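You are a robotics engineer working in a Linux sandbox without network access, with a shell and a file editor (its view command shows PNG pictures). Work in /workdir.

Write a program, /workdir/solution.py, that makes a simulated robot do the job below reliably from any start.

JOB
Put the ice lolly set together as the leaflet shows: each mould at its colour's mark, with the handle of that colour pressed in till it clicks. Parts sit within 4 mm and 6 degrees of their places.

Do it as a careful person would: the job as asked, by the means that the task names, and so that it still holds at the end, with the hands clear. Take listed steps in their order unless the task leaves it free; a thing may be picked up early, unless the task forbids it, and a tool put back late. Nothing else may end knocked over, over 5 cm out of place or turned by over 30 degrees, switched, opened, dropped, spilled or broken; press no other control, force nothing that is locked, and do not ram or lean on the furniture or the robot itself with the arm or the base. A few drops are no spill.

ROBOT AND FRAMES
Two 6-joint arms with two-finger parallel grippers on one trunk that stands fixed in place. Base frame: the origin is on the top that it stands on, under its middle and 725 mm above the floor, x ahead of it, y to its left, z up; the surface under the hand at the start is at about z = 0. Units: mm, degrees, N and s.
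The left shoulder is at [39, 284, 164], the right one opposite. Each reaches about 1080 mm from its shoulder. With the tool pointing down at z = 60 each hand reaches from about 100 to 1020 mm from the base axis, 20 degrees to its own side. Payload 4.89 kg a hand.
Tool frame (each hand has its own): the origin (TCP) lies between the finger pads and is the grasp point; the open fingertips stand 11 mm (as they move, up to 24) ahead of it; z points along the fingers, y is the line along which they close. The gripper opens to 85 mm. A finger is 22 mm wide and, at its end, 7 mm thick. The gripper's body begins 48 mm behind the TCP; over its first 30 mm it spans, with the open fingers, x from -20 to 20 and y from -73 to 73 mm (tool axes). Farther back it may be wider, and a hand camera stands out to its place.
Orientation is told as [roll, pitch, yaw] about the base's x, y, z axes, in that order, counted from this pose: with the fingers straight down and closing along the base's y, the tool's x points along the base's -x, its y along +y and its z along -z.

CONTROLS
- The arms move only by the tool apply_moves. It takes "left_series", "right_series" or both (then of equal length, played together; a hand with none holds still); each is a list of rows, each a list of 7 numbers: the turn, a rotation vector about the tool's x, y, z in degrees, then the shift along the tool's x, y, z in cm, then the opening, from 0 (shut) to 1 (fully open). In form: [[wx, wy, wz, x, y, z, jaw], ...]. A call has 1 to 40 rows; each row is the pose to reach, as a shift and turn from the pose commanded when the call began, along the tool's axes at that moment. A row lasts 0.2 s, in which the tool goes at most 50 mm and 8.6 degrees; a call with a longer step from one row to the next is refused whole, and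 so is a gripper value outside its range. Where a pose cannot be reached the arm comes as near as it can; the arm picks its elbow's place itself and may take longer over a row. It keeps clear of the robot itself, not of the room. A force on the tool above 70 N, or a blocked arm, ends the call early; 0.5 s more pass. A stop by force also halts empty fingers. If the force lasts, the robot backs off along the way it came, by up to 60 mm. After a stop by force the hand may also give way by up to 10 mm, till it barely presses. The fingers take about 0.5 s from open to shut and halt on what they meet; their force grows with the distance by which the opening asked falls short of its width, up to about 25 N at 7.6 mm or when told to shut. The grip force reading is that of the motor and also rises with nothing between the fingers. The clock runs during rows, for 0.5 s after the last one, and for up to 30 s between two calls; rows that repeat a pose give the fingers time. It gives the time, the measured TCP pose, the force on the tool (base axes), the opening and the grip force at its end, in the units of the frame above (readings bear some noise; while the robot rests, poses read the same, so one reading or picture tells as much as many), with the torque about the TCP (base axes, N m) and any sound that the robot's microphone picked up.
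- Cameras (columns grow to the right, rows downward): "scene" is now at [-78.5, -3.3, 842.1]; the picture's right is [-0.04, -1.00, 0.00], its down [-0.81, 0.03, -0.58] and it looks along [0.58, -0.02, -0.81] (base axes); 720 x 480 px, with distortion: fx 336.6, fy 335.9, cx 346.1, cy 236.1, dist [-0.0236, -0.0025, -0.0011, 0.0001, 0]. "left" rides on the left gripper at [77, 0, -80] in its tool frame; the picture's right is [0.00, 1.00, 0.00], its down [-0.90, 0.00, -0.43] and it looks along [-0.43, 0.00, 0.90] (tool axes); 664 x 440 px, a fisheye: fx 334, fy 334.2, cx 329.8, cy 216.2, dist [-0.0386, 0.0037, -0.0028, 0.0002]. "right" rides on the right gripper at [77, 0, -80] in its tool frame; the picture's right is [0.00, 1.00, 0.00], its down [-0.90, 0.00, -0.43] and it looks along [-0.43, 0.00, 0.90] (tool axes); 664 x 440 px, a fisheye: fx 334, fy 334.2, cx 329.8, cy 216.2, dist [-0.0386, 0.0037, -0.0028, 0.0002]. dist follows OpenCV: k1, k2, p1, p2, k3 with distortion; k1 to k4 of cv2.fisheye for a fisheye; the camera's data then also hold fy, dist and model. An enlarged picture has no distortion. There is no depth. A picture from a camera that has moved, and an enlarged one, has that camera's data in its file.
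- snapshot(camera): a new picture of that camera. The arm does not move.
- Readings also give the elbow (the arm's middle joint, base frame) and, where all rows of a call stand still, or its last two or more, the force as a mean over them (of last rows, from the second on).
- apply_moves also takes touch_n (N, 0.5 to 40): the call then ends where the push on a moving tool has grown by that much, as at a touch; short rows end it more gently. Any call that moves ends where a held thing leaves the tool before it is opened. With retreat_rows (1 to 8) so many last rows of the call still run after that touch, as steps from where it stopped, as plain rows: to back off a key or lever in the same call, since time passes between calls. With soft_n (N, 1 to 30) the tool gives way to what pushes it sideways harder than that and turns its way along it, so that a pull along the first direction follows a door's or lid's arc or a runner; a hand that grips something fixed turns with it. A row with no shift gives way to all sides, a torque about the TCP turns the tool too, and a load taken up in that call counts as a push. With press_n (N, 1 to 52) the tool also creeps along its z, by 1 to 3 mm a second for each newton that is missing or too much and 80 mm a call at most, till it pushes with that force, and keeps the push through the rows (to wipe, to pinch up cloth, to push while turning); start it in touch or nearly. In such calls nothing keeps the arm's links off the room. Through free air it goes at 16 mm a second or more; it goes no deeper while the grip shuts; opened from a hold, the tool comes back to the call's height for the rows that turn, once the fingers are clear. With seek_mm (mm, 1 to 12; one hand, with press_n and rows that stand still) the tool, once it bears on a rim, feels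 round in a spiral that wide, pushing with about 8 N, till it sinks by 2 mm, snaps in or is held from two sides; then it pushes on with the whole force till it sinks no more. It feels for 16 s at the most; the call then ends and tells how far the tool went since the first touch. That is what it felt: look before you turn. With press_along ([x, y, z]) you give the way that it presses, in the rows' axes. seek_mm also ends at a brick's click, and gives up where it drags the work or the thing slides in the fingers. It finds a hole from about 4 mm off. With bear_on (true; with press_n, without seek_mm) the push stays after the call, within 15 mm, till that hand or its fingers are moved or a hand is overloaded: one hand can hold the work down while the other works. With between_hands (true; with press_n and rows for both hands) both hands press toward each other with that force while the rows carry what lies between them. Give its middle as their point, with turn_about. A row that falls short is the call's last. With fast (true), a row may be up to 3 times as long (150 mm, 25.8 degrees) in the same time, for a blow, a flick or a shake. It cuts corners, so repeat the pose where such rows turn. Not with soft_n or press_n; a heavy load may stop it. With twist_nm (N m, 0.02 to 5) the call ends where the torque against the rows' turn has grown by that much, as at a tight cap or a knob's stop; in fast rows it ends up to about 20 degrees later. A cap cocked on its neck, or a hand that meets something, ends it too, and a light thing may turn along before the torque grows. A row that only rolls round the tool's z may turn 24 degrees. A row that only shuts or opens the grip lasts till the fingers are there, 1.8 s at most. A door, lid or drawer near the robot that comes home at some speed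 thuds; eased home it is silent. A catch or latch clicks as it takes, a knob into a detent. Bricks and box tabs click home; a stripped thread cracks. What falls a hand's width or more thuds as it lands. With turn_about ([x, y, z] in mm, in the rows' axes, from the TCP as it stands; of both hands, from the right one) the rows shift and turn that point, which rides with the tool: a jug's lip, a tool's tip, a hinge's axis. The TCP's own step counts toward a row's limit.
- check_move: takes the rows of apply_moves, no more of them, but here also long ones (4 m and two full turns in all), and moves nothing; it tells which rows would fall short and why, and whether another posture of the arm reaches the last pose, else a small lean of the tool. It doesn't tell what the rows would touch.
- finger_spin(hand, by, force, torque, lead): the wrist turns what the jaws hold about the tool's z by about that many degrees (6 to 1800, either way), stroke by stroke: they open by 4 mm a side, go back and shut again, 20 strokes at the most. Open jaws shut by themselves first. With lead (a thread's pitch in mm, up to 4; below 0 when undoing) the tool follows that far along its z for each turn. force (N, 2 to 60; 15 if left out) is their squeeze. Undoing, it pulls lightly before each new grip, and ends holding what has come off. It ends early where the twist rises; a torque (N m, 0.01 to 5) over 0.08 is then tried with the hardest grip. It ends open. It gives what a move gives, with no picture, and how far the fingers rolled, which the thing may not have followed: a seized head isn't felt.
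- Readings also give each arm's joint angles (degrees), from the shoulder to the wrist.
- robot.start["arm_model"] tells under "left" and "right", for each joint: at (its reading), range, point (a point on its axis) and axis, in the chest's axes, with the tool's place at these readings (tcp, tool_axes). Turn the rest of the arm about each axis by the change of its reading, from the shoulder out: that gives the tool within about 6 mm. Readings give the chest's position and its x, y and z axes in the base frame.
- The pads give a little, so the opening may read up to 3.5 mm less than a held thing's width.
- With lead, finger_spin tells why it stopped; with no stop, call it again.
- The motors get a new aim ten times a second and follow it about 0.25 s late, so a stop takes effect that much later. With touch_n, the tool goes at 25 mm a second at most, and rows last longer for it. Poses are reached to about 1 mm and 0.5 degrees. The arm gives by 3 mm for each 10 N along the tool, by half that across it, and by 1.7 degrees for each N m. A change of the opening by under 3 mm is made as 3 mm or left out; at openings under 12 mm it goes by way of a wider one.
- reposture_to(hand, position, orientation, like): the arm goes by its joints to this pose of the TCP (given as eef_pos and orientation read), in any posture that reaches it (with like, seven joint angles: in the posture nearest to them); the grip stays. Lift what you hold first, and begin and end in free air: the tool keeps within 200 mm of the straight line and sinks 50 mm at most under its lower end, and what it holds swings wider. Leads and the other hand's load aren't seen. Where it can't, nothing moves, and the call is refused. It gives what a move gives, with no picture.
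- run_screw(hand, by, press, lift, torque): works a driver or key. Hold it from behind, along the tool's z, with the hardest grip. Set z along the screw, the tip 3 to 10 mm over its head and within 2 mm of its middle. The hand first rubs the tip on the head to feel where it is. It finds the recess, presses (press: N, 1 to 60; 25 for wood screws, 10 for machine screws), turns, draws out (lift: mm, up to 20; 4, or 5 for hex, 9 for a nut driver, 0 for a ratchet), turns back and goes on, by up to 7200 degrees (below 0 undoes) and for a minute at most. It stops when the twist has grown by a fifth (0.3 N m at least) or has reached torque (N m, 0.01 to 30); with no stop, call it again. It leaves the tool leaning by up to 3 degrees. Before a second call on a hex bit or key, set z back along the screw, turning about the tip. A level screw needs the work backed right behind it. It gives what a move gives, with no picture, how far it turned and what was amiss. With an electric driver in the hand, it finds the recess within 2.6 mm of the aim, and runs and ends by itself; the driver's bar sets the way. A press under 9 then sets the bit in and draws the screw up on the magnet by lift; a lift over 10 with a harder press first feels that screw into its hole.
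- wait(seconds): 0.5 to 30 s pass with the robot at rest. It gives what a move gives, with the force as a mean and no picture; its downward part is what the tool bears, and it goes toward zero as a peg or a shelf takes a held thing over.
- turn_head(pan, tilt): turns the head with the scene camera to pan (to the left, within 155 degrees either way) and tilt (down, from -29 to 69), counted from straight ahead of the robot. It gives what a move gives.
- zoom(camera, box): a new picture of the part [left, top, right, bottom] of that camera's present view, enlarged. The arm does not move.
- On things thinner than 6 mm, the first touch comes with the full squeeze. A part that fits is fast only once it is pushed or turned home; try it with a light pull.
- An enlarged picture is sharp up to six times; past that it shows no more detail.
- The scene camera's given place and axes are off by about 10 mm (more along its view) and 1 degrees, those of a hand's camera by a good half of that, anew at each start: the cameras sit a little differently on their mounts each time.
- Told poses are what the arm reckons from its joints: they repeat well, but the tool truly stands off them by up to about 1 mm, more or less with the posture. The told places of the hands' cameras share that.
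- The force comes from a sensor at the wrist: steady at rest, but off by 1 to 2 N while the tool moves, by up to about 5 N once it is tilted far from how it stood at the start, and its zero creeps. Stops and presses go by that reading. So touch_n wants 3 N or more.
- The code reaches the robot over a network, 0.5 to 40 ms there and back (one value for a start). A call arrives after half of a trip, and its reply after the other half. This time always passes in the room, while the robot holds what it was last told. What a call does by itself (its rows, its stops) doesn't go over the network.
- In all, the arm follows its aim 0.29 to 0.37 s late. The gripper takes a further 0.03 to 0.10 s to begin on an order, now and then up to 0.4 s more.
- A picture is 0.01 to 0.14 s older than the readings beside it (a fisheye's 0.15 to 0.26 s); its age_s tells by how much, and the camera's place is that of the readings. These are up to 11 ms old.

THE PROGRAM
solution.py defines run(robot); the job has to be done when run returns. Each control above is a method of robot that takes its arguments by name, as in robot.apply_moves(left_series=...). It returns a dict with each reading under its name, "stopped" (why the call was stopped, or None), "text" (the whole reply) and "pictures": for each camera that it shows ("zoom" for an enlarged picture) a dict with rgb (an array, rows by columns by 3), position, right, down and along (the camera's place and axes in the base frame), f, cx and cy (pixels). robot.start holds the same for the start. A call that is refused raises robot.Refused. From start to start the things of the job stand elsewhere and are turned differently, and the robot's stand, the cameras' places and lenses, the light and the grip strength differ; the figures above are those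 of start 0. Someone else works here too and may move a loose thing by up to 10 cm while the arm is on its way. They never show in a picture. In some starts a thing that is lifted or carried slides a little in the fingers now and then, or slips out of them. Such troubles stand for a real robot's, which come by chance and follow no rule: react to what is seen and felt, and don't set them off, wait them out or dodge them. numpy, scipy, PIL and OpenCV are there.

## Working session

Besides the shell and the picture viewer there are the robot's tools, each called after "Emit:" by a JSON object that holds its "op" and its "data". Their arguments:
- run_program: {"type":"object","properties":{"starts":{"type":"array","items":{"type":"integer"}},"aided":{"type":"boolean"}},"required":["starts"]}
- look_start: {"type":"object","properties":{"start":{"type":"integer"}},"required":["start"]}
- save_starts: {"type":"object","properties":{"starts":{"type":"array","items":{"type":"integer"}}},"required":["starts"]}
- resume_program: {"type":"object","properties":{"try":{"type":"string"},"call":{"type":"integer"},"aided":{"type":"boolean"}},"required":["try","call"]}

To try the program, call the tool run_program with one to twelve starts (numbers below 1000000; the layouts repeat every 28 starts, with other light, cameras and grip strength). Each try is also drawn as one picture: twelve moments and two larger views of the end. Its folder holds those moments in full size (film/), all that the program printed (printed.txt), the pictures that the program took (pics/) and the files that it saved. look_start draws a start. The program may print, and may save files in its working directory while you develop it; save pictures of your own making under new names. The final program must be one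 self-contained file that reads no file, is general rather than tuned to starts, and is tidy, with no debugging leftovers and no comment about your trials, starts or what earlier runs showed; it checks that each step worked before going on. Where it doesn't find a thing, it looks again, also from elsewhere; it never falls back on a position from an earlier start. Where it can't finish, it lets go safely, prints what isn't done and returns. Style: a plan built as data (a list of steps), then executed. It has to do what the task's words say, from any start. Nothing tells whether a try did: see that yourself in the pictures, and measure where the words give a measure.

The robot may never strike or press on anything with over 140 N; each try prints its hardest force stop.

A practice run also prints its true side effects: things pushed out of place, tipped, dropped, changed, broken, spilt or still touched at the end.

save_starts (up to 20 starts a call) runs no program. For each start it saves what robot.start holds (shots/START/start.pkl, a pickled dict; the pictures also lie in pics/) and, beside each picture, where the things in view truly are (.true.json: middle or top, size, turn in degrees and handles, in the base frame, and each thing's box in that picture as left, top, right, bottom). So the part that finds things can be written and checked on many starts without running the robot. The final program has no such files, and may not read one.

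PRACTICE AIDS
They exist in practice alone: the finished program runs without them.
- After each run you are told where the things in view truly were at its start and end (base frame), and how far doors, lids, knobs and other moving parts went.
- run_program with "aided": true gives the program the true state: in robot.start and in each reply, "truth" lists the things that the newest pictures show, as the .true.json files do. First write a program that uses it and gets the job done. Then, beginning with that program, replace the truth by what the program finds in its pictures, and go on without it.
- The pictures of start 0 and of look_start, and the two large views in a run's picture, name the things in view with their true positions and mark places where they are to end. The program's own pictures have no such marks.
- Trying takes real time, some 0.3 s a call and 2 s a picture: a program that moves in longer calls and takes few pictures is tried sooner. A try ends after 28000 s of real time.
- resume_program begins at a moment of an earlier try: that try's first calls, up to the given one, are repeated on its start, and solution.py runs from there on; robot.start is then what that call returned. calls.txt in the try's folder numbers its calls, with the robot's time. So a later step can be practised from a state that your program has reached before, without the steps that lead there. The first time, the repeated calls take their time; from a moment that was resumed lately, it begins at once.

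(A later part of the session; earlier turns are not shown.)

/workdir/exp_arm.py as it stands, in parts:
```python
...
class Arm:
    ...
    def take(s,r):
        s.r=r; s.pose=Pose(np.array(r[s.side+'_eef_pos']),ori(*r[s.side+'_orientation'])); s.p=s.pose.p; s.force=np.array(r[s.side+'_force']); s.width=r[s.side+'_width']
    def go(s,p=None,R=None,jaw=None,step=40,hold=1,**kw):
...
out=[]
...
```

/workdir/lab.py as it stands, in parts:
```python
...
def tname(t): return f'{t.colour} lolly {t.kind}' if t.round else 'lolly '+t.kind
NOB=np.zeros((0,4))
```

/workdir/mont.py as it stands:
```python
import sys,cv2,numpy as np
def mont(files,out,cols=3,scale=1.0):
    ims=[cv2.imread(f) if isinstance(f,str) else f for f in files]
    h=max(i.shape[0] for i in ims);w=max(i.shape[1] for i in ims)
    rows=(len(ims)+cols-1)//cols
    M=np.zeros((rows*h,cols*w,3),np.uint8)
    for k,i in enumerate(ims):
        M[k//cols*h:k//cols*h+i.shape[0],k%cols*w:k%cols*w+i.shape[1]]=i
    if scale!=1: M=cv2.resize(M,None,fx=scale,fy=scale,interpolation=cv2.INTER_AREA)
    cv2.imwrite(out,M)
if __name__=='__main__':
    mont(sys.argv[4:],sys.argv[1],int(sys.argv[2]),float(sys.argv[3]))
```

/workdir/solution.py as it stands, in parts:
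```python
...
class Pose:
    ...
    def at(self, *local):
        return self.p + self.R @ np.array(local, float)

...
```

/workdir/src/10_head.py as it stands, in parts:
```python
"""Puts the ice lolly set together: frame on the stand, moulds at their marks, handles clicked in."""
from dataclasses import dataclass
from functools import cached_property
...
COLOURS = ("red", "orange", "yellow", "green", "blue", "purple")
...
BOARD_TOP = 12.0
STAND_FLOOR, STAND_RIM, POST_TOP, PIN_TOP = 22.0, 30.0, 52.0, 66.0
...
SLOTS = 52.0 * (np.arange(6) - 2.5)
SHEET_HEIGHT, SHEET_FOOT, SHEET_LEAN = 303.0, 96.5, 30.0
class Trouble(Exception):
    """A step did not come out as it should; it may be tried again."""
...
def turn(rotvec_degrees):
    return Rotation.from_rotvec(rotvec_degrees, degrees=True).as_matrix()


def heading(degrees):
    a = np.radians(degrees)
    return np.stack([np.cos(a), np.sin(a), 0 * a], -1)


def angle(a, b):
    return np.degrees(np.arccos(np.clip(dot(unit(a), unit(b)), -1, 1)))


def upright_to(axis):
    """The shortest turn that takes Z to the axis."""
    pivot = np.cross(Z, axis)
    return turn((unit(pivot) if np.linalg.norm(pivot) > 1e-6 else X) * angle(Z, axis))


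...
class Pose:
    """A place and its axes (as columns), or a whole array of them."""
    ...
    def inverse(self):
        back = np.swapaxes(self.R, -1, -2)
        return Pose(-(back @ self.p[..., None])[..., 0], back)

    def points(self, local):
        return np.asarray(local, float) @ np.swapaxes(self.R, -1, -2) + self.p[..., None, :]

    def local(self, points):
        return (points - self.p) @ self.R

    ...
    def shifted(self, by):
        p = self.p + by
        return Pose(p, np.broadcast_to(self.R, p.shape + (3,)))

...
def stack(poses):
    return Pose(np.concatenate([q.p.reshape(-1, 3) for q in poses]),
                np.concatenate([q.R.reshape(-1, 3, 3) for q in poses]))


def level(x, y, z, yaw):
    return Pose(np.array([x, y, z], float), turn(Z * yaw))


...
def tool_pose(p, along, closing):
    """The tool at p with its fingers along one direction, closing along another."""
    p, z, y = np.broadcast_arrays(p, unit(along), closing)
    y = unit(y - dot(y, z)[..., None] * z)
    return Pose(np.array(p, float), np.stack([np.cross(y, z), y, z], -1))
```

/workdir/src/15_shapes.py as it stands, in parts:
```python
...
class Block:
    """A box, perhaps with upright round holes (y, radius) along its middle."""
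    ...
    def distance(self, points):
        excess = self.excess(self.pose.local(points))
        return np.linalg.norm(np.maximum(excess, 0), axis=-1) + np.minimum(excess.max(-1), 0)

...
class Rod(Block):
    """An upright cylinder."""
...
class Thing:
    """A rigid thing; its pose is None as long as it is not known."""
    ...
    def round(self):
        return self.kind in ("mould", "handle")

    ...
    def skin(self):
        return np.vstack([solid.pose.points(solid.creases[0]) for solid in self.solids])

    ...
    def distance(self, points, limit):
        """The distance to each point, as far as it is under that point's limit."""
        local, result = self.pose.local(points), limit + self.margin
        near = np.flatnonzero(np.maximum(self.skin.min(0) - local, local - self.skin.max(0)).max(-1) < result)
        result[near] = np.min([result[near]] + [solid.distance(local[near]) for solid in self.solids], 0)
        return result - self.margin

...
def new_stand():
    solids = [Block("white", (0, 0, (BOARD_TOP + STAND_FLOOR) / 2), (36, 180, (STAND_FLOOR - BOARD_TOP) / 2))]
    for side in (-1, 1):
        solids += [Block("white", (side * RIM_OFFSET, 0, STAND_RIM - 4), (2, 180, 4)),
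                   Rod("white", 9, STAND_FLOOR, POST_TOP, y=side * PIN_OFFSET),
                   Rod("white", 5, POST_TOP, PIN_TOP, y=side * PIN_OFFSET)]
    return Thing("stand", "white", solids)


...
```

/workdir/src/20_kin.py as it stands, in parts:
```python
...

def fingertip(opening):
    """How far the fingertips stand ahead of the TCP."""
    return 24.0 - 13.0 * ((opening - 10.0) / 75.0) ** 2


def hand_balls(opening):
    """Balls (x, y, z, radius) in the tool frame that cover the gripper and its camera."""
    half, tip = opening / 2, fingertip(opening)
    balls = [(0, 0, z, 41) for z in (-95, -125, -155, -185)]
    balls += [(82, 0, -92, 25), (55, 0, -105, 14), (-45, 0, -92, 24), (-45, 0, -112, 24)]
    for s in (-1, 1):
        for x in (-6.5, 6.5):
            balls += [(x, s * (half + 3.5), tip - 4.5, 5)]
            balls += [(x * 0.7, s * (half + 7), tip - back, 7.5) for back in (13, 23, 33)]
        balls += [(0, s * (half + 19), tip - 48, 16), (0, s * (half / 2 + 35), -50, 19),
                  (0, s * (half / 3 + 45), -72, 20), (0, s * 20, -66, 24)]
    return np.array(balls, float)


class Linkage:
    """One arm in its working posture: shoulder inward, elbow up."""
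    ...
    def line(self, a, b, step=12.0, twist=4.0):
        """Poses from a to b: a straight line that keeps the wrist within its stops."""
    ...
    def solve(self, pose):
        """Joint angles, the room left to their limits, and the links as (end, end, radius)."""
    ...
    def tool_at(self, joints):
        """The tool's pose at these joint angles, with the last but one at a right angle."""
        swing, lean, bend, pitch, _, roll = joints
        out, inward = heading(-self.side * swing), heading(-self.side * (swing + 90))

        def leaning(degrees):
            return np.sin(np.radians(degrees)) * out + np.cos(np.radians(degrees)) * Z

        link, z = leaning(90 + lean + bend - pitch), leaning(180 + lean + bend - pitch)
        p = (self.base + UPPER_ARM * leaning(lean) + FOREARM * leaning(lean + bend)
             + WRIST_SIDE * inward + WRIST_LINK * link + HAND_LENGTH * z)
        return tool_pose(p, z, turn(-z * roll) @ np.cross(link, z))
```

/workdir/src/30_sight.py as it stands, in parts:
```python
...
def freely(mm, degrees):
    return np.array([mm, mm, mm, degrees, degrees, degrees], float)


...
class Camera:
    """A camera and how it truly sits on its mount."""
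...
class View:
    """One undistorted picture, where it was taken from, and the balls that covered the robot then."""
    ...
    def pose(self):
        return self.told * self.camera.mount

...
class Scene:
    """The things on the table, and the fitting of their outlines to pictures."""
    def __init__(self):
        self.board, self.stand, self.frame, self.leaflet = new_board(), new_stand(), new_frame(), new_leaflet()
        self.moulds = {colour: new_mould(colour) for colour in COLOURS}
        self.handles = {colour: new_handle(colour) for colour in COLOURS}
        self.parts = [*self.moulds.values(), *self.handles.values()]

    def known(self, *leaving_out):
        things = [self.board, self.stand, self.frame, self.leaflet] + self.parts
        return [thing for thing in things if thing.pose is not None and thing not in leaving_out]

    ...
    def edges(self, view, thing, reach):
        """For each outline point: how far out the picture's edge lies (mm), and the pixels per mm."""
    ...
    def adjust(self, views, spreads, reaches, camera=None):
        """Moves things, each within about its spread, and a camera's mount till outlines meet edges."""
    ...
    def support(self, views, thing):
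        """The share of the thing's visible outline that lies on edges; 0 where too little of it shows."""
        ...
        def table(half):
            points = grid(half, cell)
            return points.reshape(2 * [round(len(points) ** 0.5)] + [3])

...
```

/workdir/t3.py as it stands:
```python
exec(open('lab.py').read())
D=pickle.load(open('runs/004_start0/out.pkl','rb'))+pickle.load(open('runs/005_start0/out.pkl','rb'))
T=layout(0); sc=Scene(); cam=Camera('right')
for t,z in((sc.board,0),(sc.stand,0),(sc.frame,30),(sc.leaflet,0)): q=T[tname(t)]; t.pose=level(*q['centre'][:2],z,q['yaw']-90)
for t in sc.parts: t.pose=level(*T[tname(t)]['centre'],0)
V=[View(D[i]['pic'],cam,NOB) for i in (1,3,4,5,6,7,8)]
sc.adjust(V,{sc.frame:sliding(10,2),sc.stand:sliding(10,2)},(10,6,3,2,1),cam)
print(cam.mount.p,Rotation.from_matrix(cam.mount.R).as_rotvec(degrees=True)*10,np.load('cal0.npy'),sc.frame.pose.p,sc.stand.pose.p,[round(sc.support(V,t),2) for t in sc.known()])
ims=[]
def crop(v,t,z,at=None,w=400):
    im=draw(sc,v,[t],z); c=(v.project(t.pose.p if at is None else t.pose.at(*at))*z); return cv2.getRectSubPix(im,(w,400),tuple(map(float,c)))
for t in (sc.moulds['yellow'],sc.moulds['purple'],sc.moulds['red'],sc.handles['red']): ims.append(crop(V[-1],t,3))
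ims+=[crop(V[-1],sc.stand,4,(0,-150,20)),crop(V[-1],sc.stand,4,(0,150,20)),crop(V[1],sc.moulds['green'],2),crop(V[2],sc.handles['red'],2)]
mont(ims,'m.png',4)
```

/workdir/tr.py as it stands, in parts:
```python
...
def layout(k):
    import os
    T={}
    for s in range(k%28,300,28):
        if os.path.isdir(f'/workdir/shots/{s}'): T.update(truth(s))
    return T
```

View /workdir/m.png

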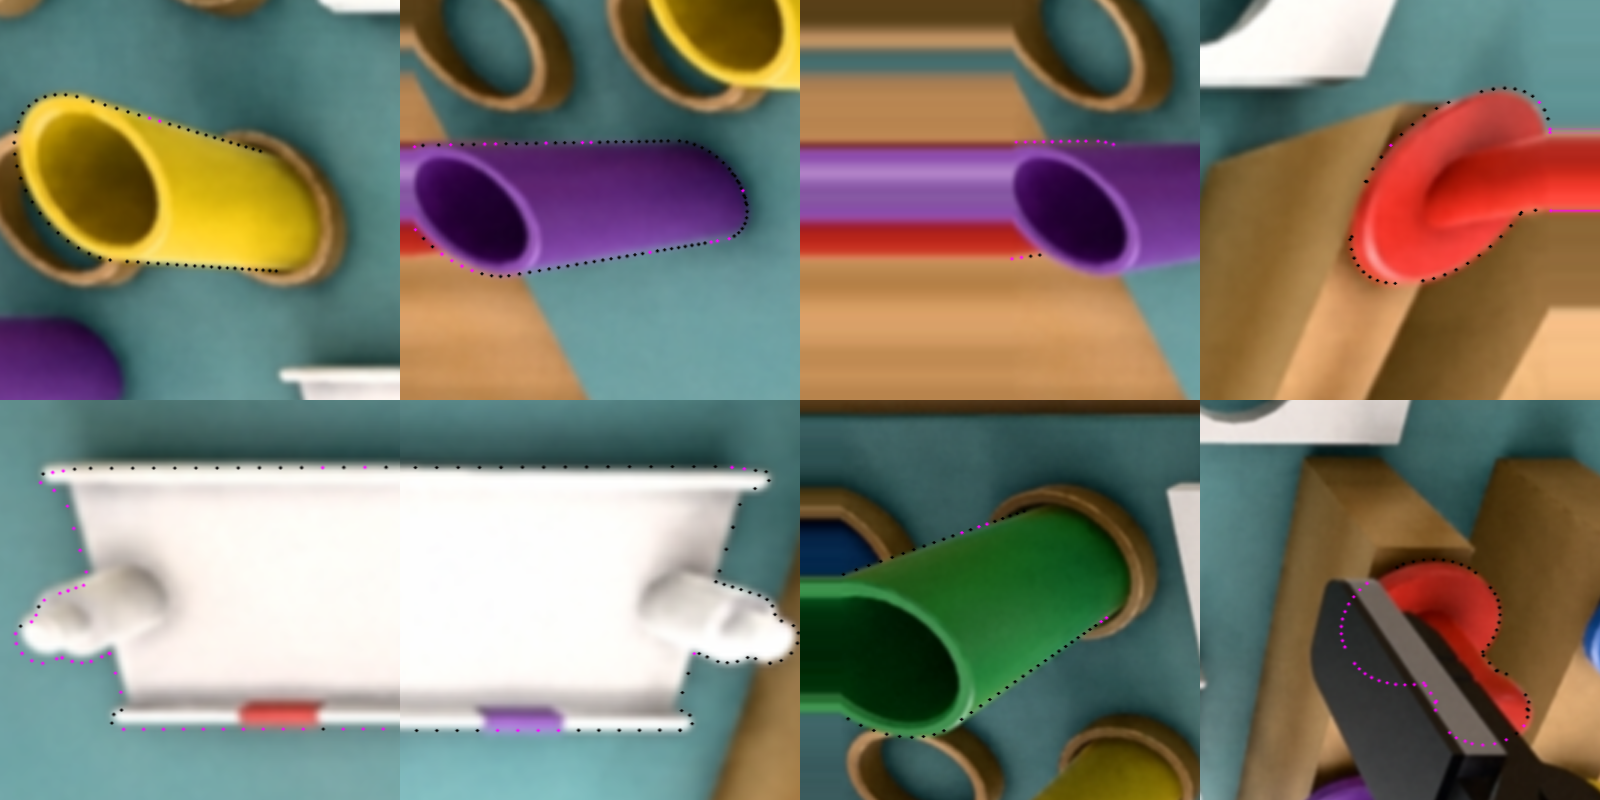

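```bash
cd /workdir && cat >> t3.py <<'E'
np.set_printoptions(precision=2)
def stats(V,t,groups):
  for v in V:
    P,o,m,s=sc.edges(v,t,2.5); L=t.pose.local(P); O=o@t.pose.R
    if np.isfinite(m).sum()>25: print(t,np.round(t.pose.local(v.pose.p)),' '.join(f'{k}:{np.nanmedian(m[g(L,O)]):.2f}' for k,g in groups.items() if np.isfinite(m[g(L,O)]).sum()>4))
G={f'{a}{"+" if sg>0 else "-"}{z}':(lambda L,O,i=i,sg=sg,z=z,h=h:(L[:,i]*sg>h)&(abs(L[:,2]-z)<1)) for a,i,h in(('x',0,34.5),('y',1,179)) for sg in(-1,1) for z in(12,22,30)}
stats(V,sc.stand,G)
stats(V,sc.frame,{'x-':lambda L,O:L[:,0]<-24.9,'x+':lambda L,O:L[:,0]>24.9,'y-':lambda L,O:L[:,1]<-179.9,'y+':lambda L,O:L[:,1]>179.9,'h':lambda L,O:(abs(L[:,0])<20)&(abs(L[:,1])<160)})
D=pickle.load(open('runs/011_start14/out.pkl','rb')); sc=Scene(); ims=[]
for i,t,dz in((1,sc.moulds['yellow'],30),(5,sc.moulds['green'],30),(10,sc.moulds['purple'],30),(15,sc.handles['yellow'],38),(25,sc.handles['green'],38),(31,sc.handles['purple'],38)):
    v=View(D[i]['pic'],Camera('x'),NOB); tool=v.told*tool_pose(np.array([77,0,-80.]),np.array([-.431,0,.902]),np.array([-.902,0,-.431])).inverse()
    b=hand_balls(35 if dz==30 else 18)[8:]; v.robot_balls=np.c_[tool.points(b[:,:3]),b[:,3]]
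    t.pose=Pose(tool.at(0,0,dz),np.eye(3)); sc.adjust([v],{t:freely(6,.5)},(8,5,3,2,1)); print(tool.local(t.pose.p),t.pose.z,sc.support([v],t))
    stats([v],t,{f'z{z}':(lambda L,O,z=z:abs(L[:,2]-z)<.1) for z in(-42,-36,-34,8,12,35.5,36,40,42)}|{'side':lambda L,O:abs(O[:,2])<1e-6})
    ims.append(crop(v,t,2 if dz>30 else 1.1,(0,0,18),266)); t.pose=None
mont(ims,'m.png',6)
E
python t3.py
```

```text
[-6.6 -0.4 -1.8] [ 0.2 -2.8 -2.6] [-6.4 -0.7 -1.9 -0.  -0.3 -0.3  0.2] [390.3  10.7  30. ] [550.8 -35.1  -0. ] [np.float64(0.64), np.float64(0.41), np.float64(0.96), np.float64(0.03), np.float64(0.73), 0.0, np.float64(0.88), np.float64(0.73), np.float64(0.62), np.float64(0.81), np.float64(0.72), np.float64(0.61), np.float64(0.52), np.float64(0.39), np.float64(0.65), np.float64(0.59)]
stand [-189.   40.  282.] x-12:-1.00 x+30:-0.33 y-22:-1.70 y+22:0.03
stand [-219.  -50.  202.] x-12:-2.50 x+30:-0.50
stand [-218.  121.  213.] x-12:-2.03 x+30:-0.23 y+22:-0.17
stand [-154.  -32.  252.] x-12:-1.26 x+30:-0.33
stand [-205.  110.  252.] x-12:-1.58 x+30:-0.83 y-22:-2.01 y+22:0.00
stand [-125.   39.  274.] x-12:-0.83 x+30:-0.64 y-22:-1.54
stand [-59.  -5. 283.] x-12:0.31 x+30:-0.81 y-22:-1.59 y+22:-0.78
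frame [-29.  -7. 252.] x-:0.40 x+:-0.06 y-:-0.11 y+:0.56 h:0.07
frame [-58. -97. 172.] x-:-0.00 x+:-0.01 y-:0.22 h:0.04
frame [-58.  74. 183.] x-:0.03 x+:-0.06 y+:0.13 h:0.05
frame [  6. -79. 222.] x-:0.09 x+:-0.01 y-:-0.01 y+:-0.07 h:0.07
frame [-45.  63. 222.] x-:0.17 x+:-0.16 y-:-0.34 y+:0.02 h:0.10
frame [ 35.  -7. 244.] x-:-0.09 x+:0.11 y-:0.02 y+:-0.20 h:0.11
frame [102. -51. 253.] x-:-0.24 x+:-0.13 y-:-0.13 y+:-0.38 h:0.10
[ 3.82  4.75 26.01] [ 0.   -0.02  1.  ] 0.7894736842105263
yellow mould [  4. -71. 108.] z-34:-0.06 z36:0.00 side:-0.02
[ 3.41  4.84 26.24] [ 0.01 -0.02  1.  ] 0.9864864864864865
green mould [  4. -72. 107.] z-34:-0.01 z36:0.05 side:-0.15
[ 3.36  4.7  26.53] [ 0.01 -0.02  1.  ] 0.9324324324324325
purple mould [  4. -72. 108.] z-34:-0.01 z36:0.08 side:-0.06
[-1.51 -4.91 39.46] [-0. -0.  1.] 0.4883720930232558
[-1.65 -5.6  40.85] [ 0. -0.  1.] 0.5333333333333333
[-0.89 -4.86 38.92] [-0.02 -0.    1.  ] 0.7906976744186046
purple handle [-76.   5. 120.] z-42:-0.18 z8:0.01 side:-0.29
```

View /workdir/m.png

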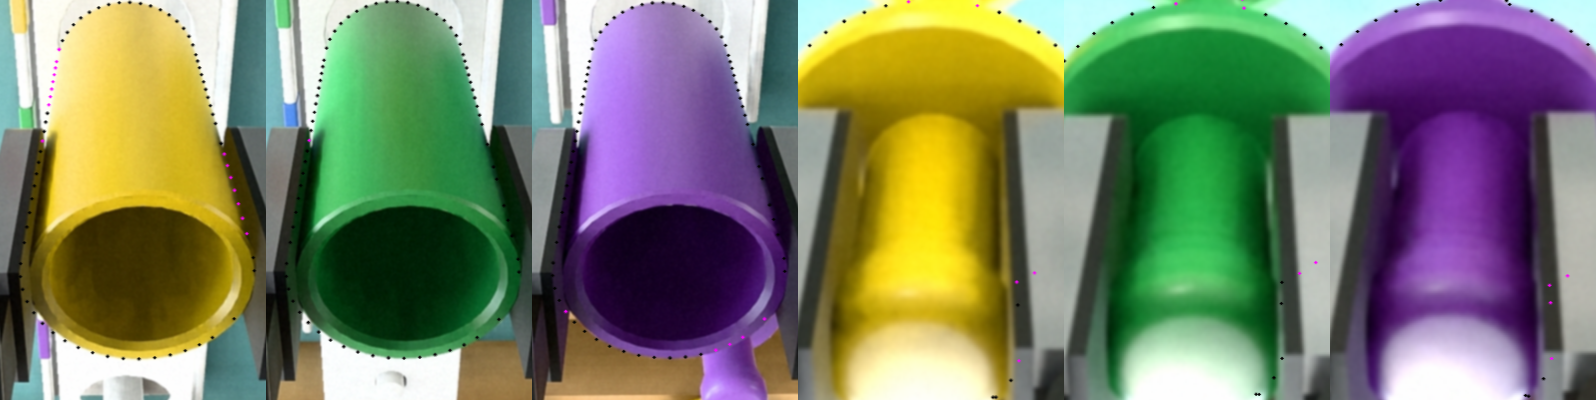

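```bash
cd /workdir && grep -ho "\['[^]]*\]$" runs/0*/printed.txt | sed 's/[0-9.]\+/N/g' | sort | uniq -c | sort -rn | cut -c1-330 | head -14
python - <<'E'
s=open('src/15_shapes.py').read()
s=s.replace('''[Block("white", (0, 0, (BOARD_TOP + STAND_FLOOR) / 2), (36, 180, (STAND_FLOOR - BOARD_TOP) / 2))]''','''[Block("white", (0, 0, STAND_FLOOR - 3.5), (36, 179, 3.5))]''').replace('(2, 180, 4)','(2, 179.5, 4)')
s+='''

def new_neck():
    """The robot's own pole with its bracket and head."""
    solids = [Rod("other", 52, 0, 30), Rod("other", 30, 0, 400), Block("other", (20, 0, 175), (45, 28, 25)),
              Rod("other", 70, 400, 750, x=-50), Rod("other", 100, 750, 950, x=-100)]
    return Thing("neck", "other", solids, level(0, 0, 0, 0))
'''
open('src/15_shapes.py','w').write(s)
s=open('src/20_kin.py').read()
a=s.index('def fingertip'); b=s.index('def hand_balls')
s=s[:a]+s[b:]
s=s.replace("half, tip = opening / 2, fingertip(opening)","half, tip = opening / 2, 24 - 13 * (max(opening - 30, 0) / 75) ** 2")
open('src/20_kin.py','w').write(s)
s=open('src/30_sight.py').read()
s=s.replace('''        self.parts = [*self.moulds.values(), *self.handles.values()]
''','''        self.parts = [*self.moulds.values(), *self.handles.values()]
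        self.things = [new_neck(), self.board, self.stand, self.frame, self.leaflet] + self.parts
''').replace('''        things = [self.board, self.stand, self.frame, self.leaflet] + self.parts
        return [thing for thing in things if''','''        return [thing for thing in self.things if''')
open('src/30_sight.py','w').write(s)
E
cat > src/40_arm.py <<'E'


# ---------------------------------------------------------------- moving

FULL_OPENING, AMPLE_GAP, FREE_BEHIND_BOARD = 85.0, 15.0, 650.0
LINK_BALLS = (18, 4, 3, 12, 4, 4, 3)


@dataclass
class Handling:
    """How a kind of thing is taken: grips are tool poses in its own axes, the best liked at the lowest cost."""
    width: float
    lift: float
    entry: float
    spins: tuple
    grips: Pose
    costs: np.ndarray


def round_handling(width, lift, entry, heights, setbacks):
    options = [(lean, height, back) for lean, height, back in product(range(-90, 91, 15), heights, setbacks)
               if lean or (height, back) == (heights[0], 0)]
    lean, height, back = np.array(options, float).T
    along = heading(lean)[:, [1, 2, 0]] * (1, 1, -1)
    grips = tool_pose(height[:, None] * Z - back[:, None] * along, along, Y)
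    costs = np.abs(lean) / 5 + (lean / 30) ** 2 + back / 3 + np.abs(height - heights[0]) / 10
    return Handling(width, lift, entry, tuple(range(0, 360, 15)), grips, costs)


def frame_handling():
    y, z = np.array(list(product((0, -52, 52), (12, 18)))).T
    return Handling(50, 60, 14, (0, 180), tool_pose(np.c_[0 * y, y, z], -Z, X), np.abs(y) / 10 + z - 12)


def leaflet_handling():
    y, lean, flip = np.array(list(product(range(-180, 181, 30), range(-40, 41, 10), (-1, 1)))).T
    normal, _, up = turn(-Y * SHEET_LEAN).T
    along = heading(lean)[:, :2] @ np.array([-up, Y])
    grips = tool_pose(SHEET_FOOT * X + (SHEET_HEIGHT + 2) * up + y[:, None] * Y, along, flip[:, None] * normal)
    return Handling(3, 50, 0, (0,), grips, np.abs(y) / 40 + np.abs(lean) / 10)


HANDLING = {"mould": round_handling(35, 96, 38, (29, 20, 8), (0, 7, 14)),
            "handle": round_handling(18, 100, 50, (38,), (0, 8, 17)),
            "frame": frame_handling(), "leaflet": leaflet_handling()}


def way_out(thing, tool):
    return -tool.z if thing.kind == "leaflet" else Z


def crowding(gaps):
    """A cost that grows as the gaps narrow and is infinite at a contact."""
    return np.where(gaps.min(-1) < 0, np.inf, 4 * np.sqrt(((1 - gaps / AMPLE_GAP) ** 4).sum(-1)))


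class Arm:
    def __init__(self, robot, side, scene):
        self.robot, self.side, self.scene, self.camera = robot, side, scene, Camera(side)
        self.linkage = Linkage(np.add(robot.start["chest position"], robot.start["arm_model"][side]["point"][0]))
        self.other = self.held = self.grasp = None
        self.read(robot.start)
        self.opening, self.parked = min(self.width, FULL_OPENING), False

    def read(self, reply):
        position, angles, self.force, self.width, self.joints = (
            np.array(reply[f"{self.side}_{name}"], float)
            for name in ("eef_pos", "orientation", "force", "width", "joint angles"))
        self.pose = Pose(position, Rotation.from_euler("xyz", angles, degrees=True).as_matrix() * (-1, 1, -1))

    def balls(self, poses, opening):
        """Centres and radii of balls that cover hand and arm at each pose, and the joints' slack."""
        _, slack, links = self.linkage.solve(poses)
        hand = hand_balls(opening)
        centres, radii = [poses.points(hand[:, :3])], [hand[:, 3]]
        for (a, b, radius), count in zip(links, LINK_BALLS):
            centres.append(np.linspace(a, b, count, axis=-2))
            radii.append(np.full(count, radius))
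        return np.concatenate(centres, -2), np.concatenate(radii), slack

    def as_obstacle(self):
        solids = [Block("other", (a + b) / 2, (r, r, np.linalg.norm(b - a) / 2 + r), R=upright_to(b - a))
                  for a, b, r in self.linkage.solve(self.pose)[2]]
        solids.append(Block("other", self.pose.at(20, 0, -90), (90, 75, 115), R=self.pose.R))
        return Thing("arm", "other", solids, level(0, 0, 0, 0), margin=15)

    def gaps(self, poses, opening, ignoring=None):
        """For each pose, the spare room of the joints and of every ball of arm, hand and load."""
        centres, radii, slack = self.balls(poses, opening)
        radii = radii + np.interp(radii, (8, 25, 45), (0, 3, 8))
        if self.held:
            load = self.grasp.points(self.held.skin[::1 + len(self.held.skin) // 100])
            centres, radii = np.concatenate([centres, poses.points(load)], 1), np.r_[radii, np.full(len(load), 6)]
        points, board = centres.reshape(-1, 3), self.scene.board
        free = np.min([np.tile(radii + AMPLE_GAP, len(poses)), points[:, 2],
                       board.pose.local(points)[:, 0] + FREE_BEHIND_BOARD], 0)
        for thing in self.scene.known(self.held, ignoring) + [self.other.as_obstacle()]:
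            free = thing.distance(points, free)
        return np.c_[free.reshape(len(poses), -1) - radii, np.minimum(slack, AMPLE_GAP)]

    def cost(self, poses, opening, shifts=(0,), ignoring=None):
        """How crowded the arm is at worst at each pose, shifted in each of these ways."""
        cost = np.where(self.linkage.solve(poses)[1] < 0, np.inf, 0.0)
        for shift in shifts:
            left = np.isfinite(cost)
            if left.any():
                cost[left] = np.maximum(cost[left], crowding(self.gaps(poses.shifted(shift)[left], opening, ignoring)))
        return cost

    def effort(self, poses):
        return (np.abs(self.linkage.roll(poses) - self.linkage.roll(self.pose)) + angle(poses.z, self.pose.z)) / 90

    def holds(self, thing, pose, spare):
        """For each grip, the best tool pose to hold the thing at this pose, and its cost."""
        how, count = HANDLING[thing.kind], len(HANDLING[thing.kind].grips)
        if thing.round:
            lying = angle(pose.z, Z * np.sign(pose.z[2] + 1e-9)) > 10
            pose = tool_pose(pose.p, pose.z, np.cross(Z, pose.z) if lying else self.scene.stand.pose.R[:, 0])
        tools = stack([pose * level(0, 0, 0, spin) * how.grips for spin in how.spins])
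        shifts = [way_out(thing, tools) * how.lift * share for share in (0, 1, 0.5, 0.2)]
        with supposing(thing, pose):
            cost = (self.cost(tools, how.width + spare, shifts) + self.effort(tools)).reshape(-1, count)
        return tools[cost.argmin(0) * count + np.arange(count)], cost.min(0)

    def route(self, goal):
        """Stops on a free way to the goal: straight, over the top, or by a place farther off."""
        ends = self.gaps(stack([self.pose, goal]), self.width)
        least, top = np.minimum(ends.min(0), 0) - 2, max(self.pose.p[2], goal.p[2])
        ways = [[]] + [[end.shifted(Z * (top + rise - end.p[2])) for end in (self.pose, goal)]
                       for rise in (0, 30, 70, 130, 200)]
        middle = self.linkage.line(self.pose, goal)
        middle = middle[len(middle) // 2]
        for far, rise, yaw in product((80, 180), (30, 130), range(0, 360, 45)):
            aside = middle.shifted(far * heading(yaw) + Z * rise)
            ways += [[aside], [self.pose.shifted(Z * rise), aside, goal.shifted(Z * rise)]]
        for way in ways:
            stops = [self.pose, *way, goal]
            if (self.gaps(stack(list(map(self.linkage.line, stops, stops[1:]))), self.width) >= least).all():
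                return stops[1:]
        return None

    def move(self, goal, opening=None, step=40.0, rest=1, **guard):
        """Goes straight to the goal. A stop is a trouble unless it is what the guard asks for."""
        self.opening, self.parked = self.opening if opening is None else opening, False
        poses = stack([self.linkage.line(self.pose, goal, step, 7.5)] + [goal] * rest)
        for first in range(0, len(poses), 40):
            rows = self.pose.inverse() * poses[first:first + 40]
            rows = np.c_[Rotation.from_matrix(rows.R).as_rotvec(degrees=True), rows.p / 10,
                         np.full(len(rows), self.opening / FULL_OPENING)]
            reply = self.robot.apply_moves(**{f"{self.side}_series": rows.round(4).tolist()}, **guard)
            self.read(reply)
            if self.held:
                self.held.pose = self.pose * self.grasp
                if "left the tool" in reply["text"] or self.width < 0.4 * HANDLING[self.held.kind].width:
                    lost, self.held.pose, self.held = self.held, None, None
                    raise Trouble(f"the {lost} slipped out of the fingers")
            if reply["stopped"]:
                break
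        if not guard and (reply["stopped"] or np.linalg.norm(self.pose.p - goal.p) > 8):
            raise Trouble(f"the {self.side} arm did not arrive ({reply['stopped']})")
        return reply

    def travel(self, goal):
        stops = self.route(goal)
        if stops is None:
            raise Trouble(f"the {self.side} arm has no free way")
        for stop in stops:
            if np.linalg.norm(stop.p - self.pose.p) > 0.3 or np.abs(stop.R - self.pose.R).max() > 0.003:
                self.move(stop)

    def travel_to_best(self, poses, costs):
        """Goes to the cheapest of the poses that has a free way."""
        costs = costs + self.cost(poses, self.width) + self.effort(poses)
        for k in np.argsort(costs)[:8]:
            if np.isfinite(costs[k]) and self.route(poses[k]):
                return self.travel(poses[k])
        raise Trouble(f"the {self.side} arm finds no free place")

    def set_opening(self, opening):
        self.move(self.pose, opening, rest=3)

    def park(self):
        """Raises the hand high over its own side of the table."""
        if not self.parked:
            swing, lean, *_, roll = self.linkage.solve(self.pose)[0]
            options = np.array(list(product((-20, -10, 0, 10, 20, 30, swing), (-10, 0, 10, lean))))
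            poses = stack([self.linkage.tool_at((s, a, 55 - a, 55, 90, roll)) for s, a in options])
            self.travel_to_best(poses, np.abs(options + (10, 0)).sum(1) / 20)
            self.parked = True

    def unfold(self):
        """Brings an arm that starts bent over backward up, round and forward into its working posture."""
        swing, lean, _, bend, pitch, _, roll = self.joints
        if abs(swing - self.linkage.solve(self.pose)[0][0]) < 10:
            return
        for s, a, b, share in ((swing, (lean - 15) / 2, (bend + 27) / 2, 1), (swing, -15, 27, 1),
                               (0.67 * swing, -15, 27, 0.67), (0.4 * swing, -5, 20, 0.4), (20, 0, 35, 0.1)):
            pose = self.linkage.tool_at((s, a, b, a + b, 90, self.linkage.side * roll * share))
            angles = Rotation.from_matrix(pose.R * (-1, 1, -1)).as_euler("xyz", degrees=True)
            reply = self.robot.reposture_to(hand=self.side, position=pose.p.tolist(), orientation=angles.tolist(),
                                            like=[float(q) for q in (s, a, 0, b, a + b, 90, roll * share)])
            self.read(reply)
            if reply["stopped"]:
                raise Trouble(f"the {self.side} arm could not unfold ({reply['stopped']})")


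@contextmanager
def supposing(thing, pose):
    true_pose, thing.pose = thing.pose, pose
    try:
        yield
    finally:
        thing.pose = true_pose


@dataclass
class Transfer:
    arm: Arm
    pick: Pose
    put: Pose
    spare: float
    cost: float


def best_transfer(arms, thing, goal):
    """The arm and the grip with which the thing is best taken to the goal; the cost is infinite if there is none."""
    options = []
    for spare in (20, 10):
        for rank, arm in enumerate(arms):
            (picks, taking), (puts, leaving) = arm.holds(thing, thing.pose, spare), arm.holds(thing, goal, 10)
            costs = taking + leaving + HANDLING[thing.kind].costs + 3 * rank + 20 - spare
            options.append(Transfer(arm, picks[costs.argmin()], puts[costs.argmin()], spare, costs.min()))
        if np.isfinite([option.cost for option in options]).any():
            break
    return min(options, key=lambda option: option.cost)
E
sed -i 's/^from dataclasses import dataclass/from contextlib import contextmanager\nfrom dataclasses import dataclass/' src/10_head.py
cat >> lab.py <<'E'
class Fake:
    def __init__(s,k): s.start=pickle.load(open(f'/workdir/shots/{k}/start.pkl','rb'))
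def true_scene(s,flip=1):
    T=layout(s); sc=Scene()
    for t,z in((sc.board,0),(sc.stand,0),(sc.frame,30),(sc.leaflet,0)):
        q=T.get(tname(t))
        if q: t.pose=level(*q['centre'][:2],z,q['yaw']-90)
    if sc.board.pose is None: sc.board.pose=sc.stand.pose*level(-50,-15,0,0)
    for t in sc.parts:
        q=T[tname(t)]; t.pose=Pose(np.array(q['centre']),upright_to(flip*heading(q['yaw']+90.) if q['tilt']>45 else Z))
    return sc
def fake_arms(s,sc):
    r=Fake(s); L,R=Arm(r,'left',sc),Arm(r,'right',sc); L.other,R.other=R,L
    for a in (L,R): a.move=lambda g,*x,a=a,**k:setattr(a,'pose',g)
    if abs(R.joints[0])>120: R.pose=R.linkage.tool_at((20,0,35,35,90,0))
    return L,R
E
cat > t4.py <<'E'
exec(open('lab.py').read())
for s in range(28):
    sc=true_scene(s); L,R=fake_arms(s,sc); t0=time.time(); o=f'{s} gap {R.gaps(stack([R.pose]),85).min():.0f}'
    if s==0: print(R.linkage.tool_at(R.linkage.solve(R.pose)[0]),R.pose,L.linkage.tool_at(L.linkage.solve(L.pose)[0]).R)
    for a in (R,L):
        try: a.park(); o+=f' {a.linkage.solve(a.pose)[0][:2].round()}'
        except Trouble as e: o+=' NOPARK'
    for t,g in [(sc.frame,level(0,0,56,0))]+[(sc.moulds[c],level(0,y,58,0)) for c,y in zip(COLOURS,SLOTS)]+[(sc.handles[c],level(0,y,86,0)) for c,y in zip(COLOURS,SLOTS)]:
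        g=sc.stand.pose*g; x=best_transfer([L,R],t,g)
        if x.cost>12 or x.arm is R or angle(x.pick.z,-Z)>1: o+=f" {t.colour[0]}{t.kind[0]}{'_' if t.pose.z[2]<.5 else ''}:"+(f'{x.arm.side[0].upper()}{angle(x.pick.z,-Z):.0f}/{x.cost:.0f}' if np.isfinite(x.cost) else 'XXX')
        t.pose=g
    print(o,f'{time.time()-t0:.0f}s',flush=True)
E
python t4.py
```

```text
< truncated: earlier output is in /tmp/bash_jobs.1000/dab36a35e8ab/stdout >
hand on something outside); the commanded pose is now the measured one']
      1 ['hardest press of base, trunk or arm so far: N N', 'stops so far: N', 'stopped in row N (right hand): the held thing left the tool; the commanded pose is now the measured one']
      1 ['hardest press of base, trunk or arm so far: N N', 'stops so far: N', "stopped in row N (right hand): the force on the tool changed by as much as was asked; the commanded pose now lies on the row's line, as far along as the tool got"]
Pose(p=array([ 486.5, -279.8,  278.8]), R=array([[-1., -0., -0.],
       [-0.,  1., -0.],
       [ 0., -0., -1.]])) Pose(p=array([ 486.5, -279.8,  278.8]), R=array([[-1.,  0., -0.],
       [-0.,  1., -0.],
       [-0.,  0., -1.]])) [[-1.  0.  0.]
 [ 0.  1. -0.]
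 [-0. -0. -1.]]
0 gap 15 [0. 0.] [-10.   0.] rm:R15/20 pm:L15/14 rh:L15/13 oh:L15/13 yh:L15/13 gh:L15/13 bh:L15/13 ph:L15/13 20s
1 gap -8 [30.  0.] [-10.   0.] rm_:XXX om:L15/14 rh:L15/13 oh:L15/14 yh:L15/13 gh:L15/13 bh:L15/13 ph:L15/13 21s
2 gap -10 [10.  0.] [-10.   0.] rm:L30/20 om:L15/14 rh:L15/14 oh:L15/13 yh:L15/13 gh:L15/13 bh:L15/13 ph:L15/13 17s
3 gap 15 [0. 0.] [-10.   0.] rm:L15/14 pm:R0/13 rh:L15/13 oh:L15/13 yh:L15/13 gh:L15/13 bh:L15/13 ph:L15/13 16s
4 gap 15 [-10.   0.] [-10.   0.] rm:R0/13 om:R0/14 pm:R0/13 rh:L15/13 oh:L15/13 yh:L15/13 gh:L15/13 bh:L15/13 ph:L15/13 20s
5 gap -62 [30.  0.] [-10.   0.] rm:L15/13 om:L30/17 rh:L15/13 oh:L15/14 yh:L15/13 gh:L15/13 bh:L15/13 ph:L15/13 18s
6 gap 15 [20.  0.] [-10.   0.] rm:XXX om:L45/26 ym:L15/14 bm:L15/15 pm:L30/18 rh:L15/13 oh:L15/13 yh:L15/13 gh:L15/13 bh:L15/13 ph:L15/13 19s
7 gap 0 [20.  0.] [-10.   0.] rm:L15/14 om:L30/17 rh:L15/14 oh:L15/13 yh:L15/13 gh:L15/13 bh:L15/13 ph:L15/13 22s
8 gap 15 [9. 0.] [-10.   0.] rm_:XXX rh:L15/13 oh:L15/13 yh:L15/13 gh:L15/13 bh:L15/13 ph:L15/13 21s
9 gap -17 [  5. -10.] [-10.  -0.] rm_:XXX om:L15/14 pm:L15/14 rh:L15/13 oh:L15/13 yh:L15/13 gh:L15/13 bh:L15/13 ph:L15/13 19s
10 gap -28 [10.  0.] [-10.   0.] rm:R45/29 om:XXX pm:L15/14 rh:L15/14 oh:L15/14 yh:L15/13 gh:L15/13 bh:L15/13 ph:L15/13 23s
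11 gap 15 [7. 0.] [-10.   0.] rm:L15/14 om:L15/14 rh:L15/13 oh:L15/13 yh:L15/13 gh:L15/13 bh:L15/13 ph:L15/13 22s
12 gap 15 [-10.   0.] [-10.   0.] rm:R0/13 pm:R0/13 rh:L15/13 oh:L15/13 yh:L15/13 gh:L15/13 bh:L15/13 ph:L15/13 23s
13 gap 15 [-1.  0.] [-10.   0.] rm:L45/21 om:L45/25 bm:L15/14 pm:L15/13 rh:L15/13 oh:L15/13 yh:L15/13 gh:L15/13 bh:L15/13 ph:L15/13 22s
14 gap -6 [20.  0.] [-10.   0.] rm_:XXX rh:L15/13 oh:L15/13 yh:L15/13 gh:L15/13 bh:L15/13 ph:L15/13 22s
15 gap -43 [20.  0.] [-10.   0.] rm_:XXX rh:L15/14 oh:L15/13 yh:L15/13 gh:L15/13 bh:L15/13 ph:L15/13 28s
16 gap 15 [-10.   0.] [-10.   0.] rm:L30/20 om:L15/14 pm:R0/13 rh:L15/13 oh:L15/13 yh:L15/13 gh:L15/13 bh:L15/13 ph:L15/13 24s
17 gap -28 [30.  0.] [-10.   0.] rm:L15/13 om_:XXX rh:L15/13 oh:L15/13 yh:L15/13 gh:L15/13 bh:L15/13 ph:L15/13 29s
18 gap -18 [20.  0.] [-10.   0.] rm:L15/13 om:L15/14 rh:L15/13 oh:L15/13 yh:L15/13 gh:L15/13 bh:L15/13 ph:L15/13 23s
19 gap -17 [30.  0.] [-10.  -0.] rm:L15/14 om:L30/17 rh:L15/13 oh:L15/13 yh:L15/13 gh:L15/13 bh:L15/13 ph:L15/13 16s
20 gap -9 [20. -0.] [-10.  -0.] rm:L15/14 om:L15/14 rh:L15/13 oh:L15/13 yh:L15/13 gh:L15/13 bh:L15/13 ph:L15/13 16s
21 gap -43 [20.  0.] [-10.   0.] rm:L45/24 om:L45/22 bm:L15/13 pm:L15/13 rh:L15/13 oh:L15/13 yh:L15/13 gh:L15/13 bh:L15/13 ph:L15/13 17s
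22 gap 15 [-10.   0.] [-10.   0.] rm:R0/15 om_:R60/27 rh:L15/13 oh:L15/13 yh:L15/13 gh:L15/13 bh:L15/13 ph:L15/13 24s
23 gap 15 [0. 0.] [-10.   0.] rm_:XXX om:R30/21 ym:L0/12 bm:L0/13 pm:L15/16 rh:L15/15 oh:L15/13 yh:L15/13 gh:L15/13 bh:L15/13 ph:L15/13 23s
24 gap -2 [30.  0.] [-10.   0.] om:L15/13 rh:L15/13 oh:L15/13 yh:L15/13 gh:L15/13 bh:L15/13 ph:L15/13 25s
25 gap -34 [10.  0.] [-10.   0.] rm:XXX om:R45/25 pm:L15/14 rh:L15/14 oh:L15/14 yh:L15/13 gh:L15/13 bh:L15/13 ph:L15/13 24s
26 gap -116 [20.  0.] [-10.   0.] rm:XXX om_:L30/36 pm:L15/14 rh:L15/13 oh:L15/13 yh:L15/13 gh:L15/13 bh:L15/13 ph:L15/13 22s
Still running in the background as job /tmp/bash_jobs.1000/dab36a35e8ab (pid 2731).
```

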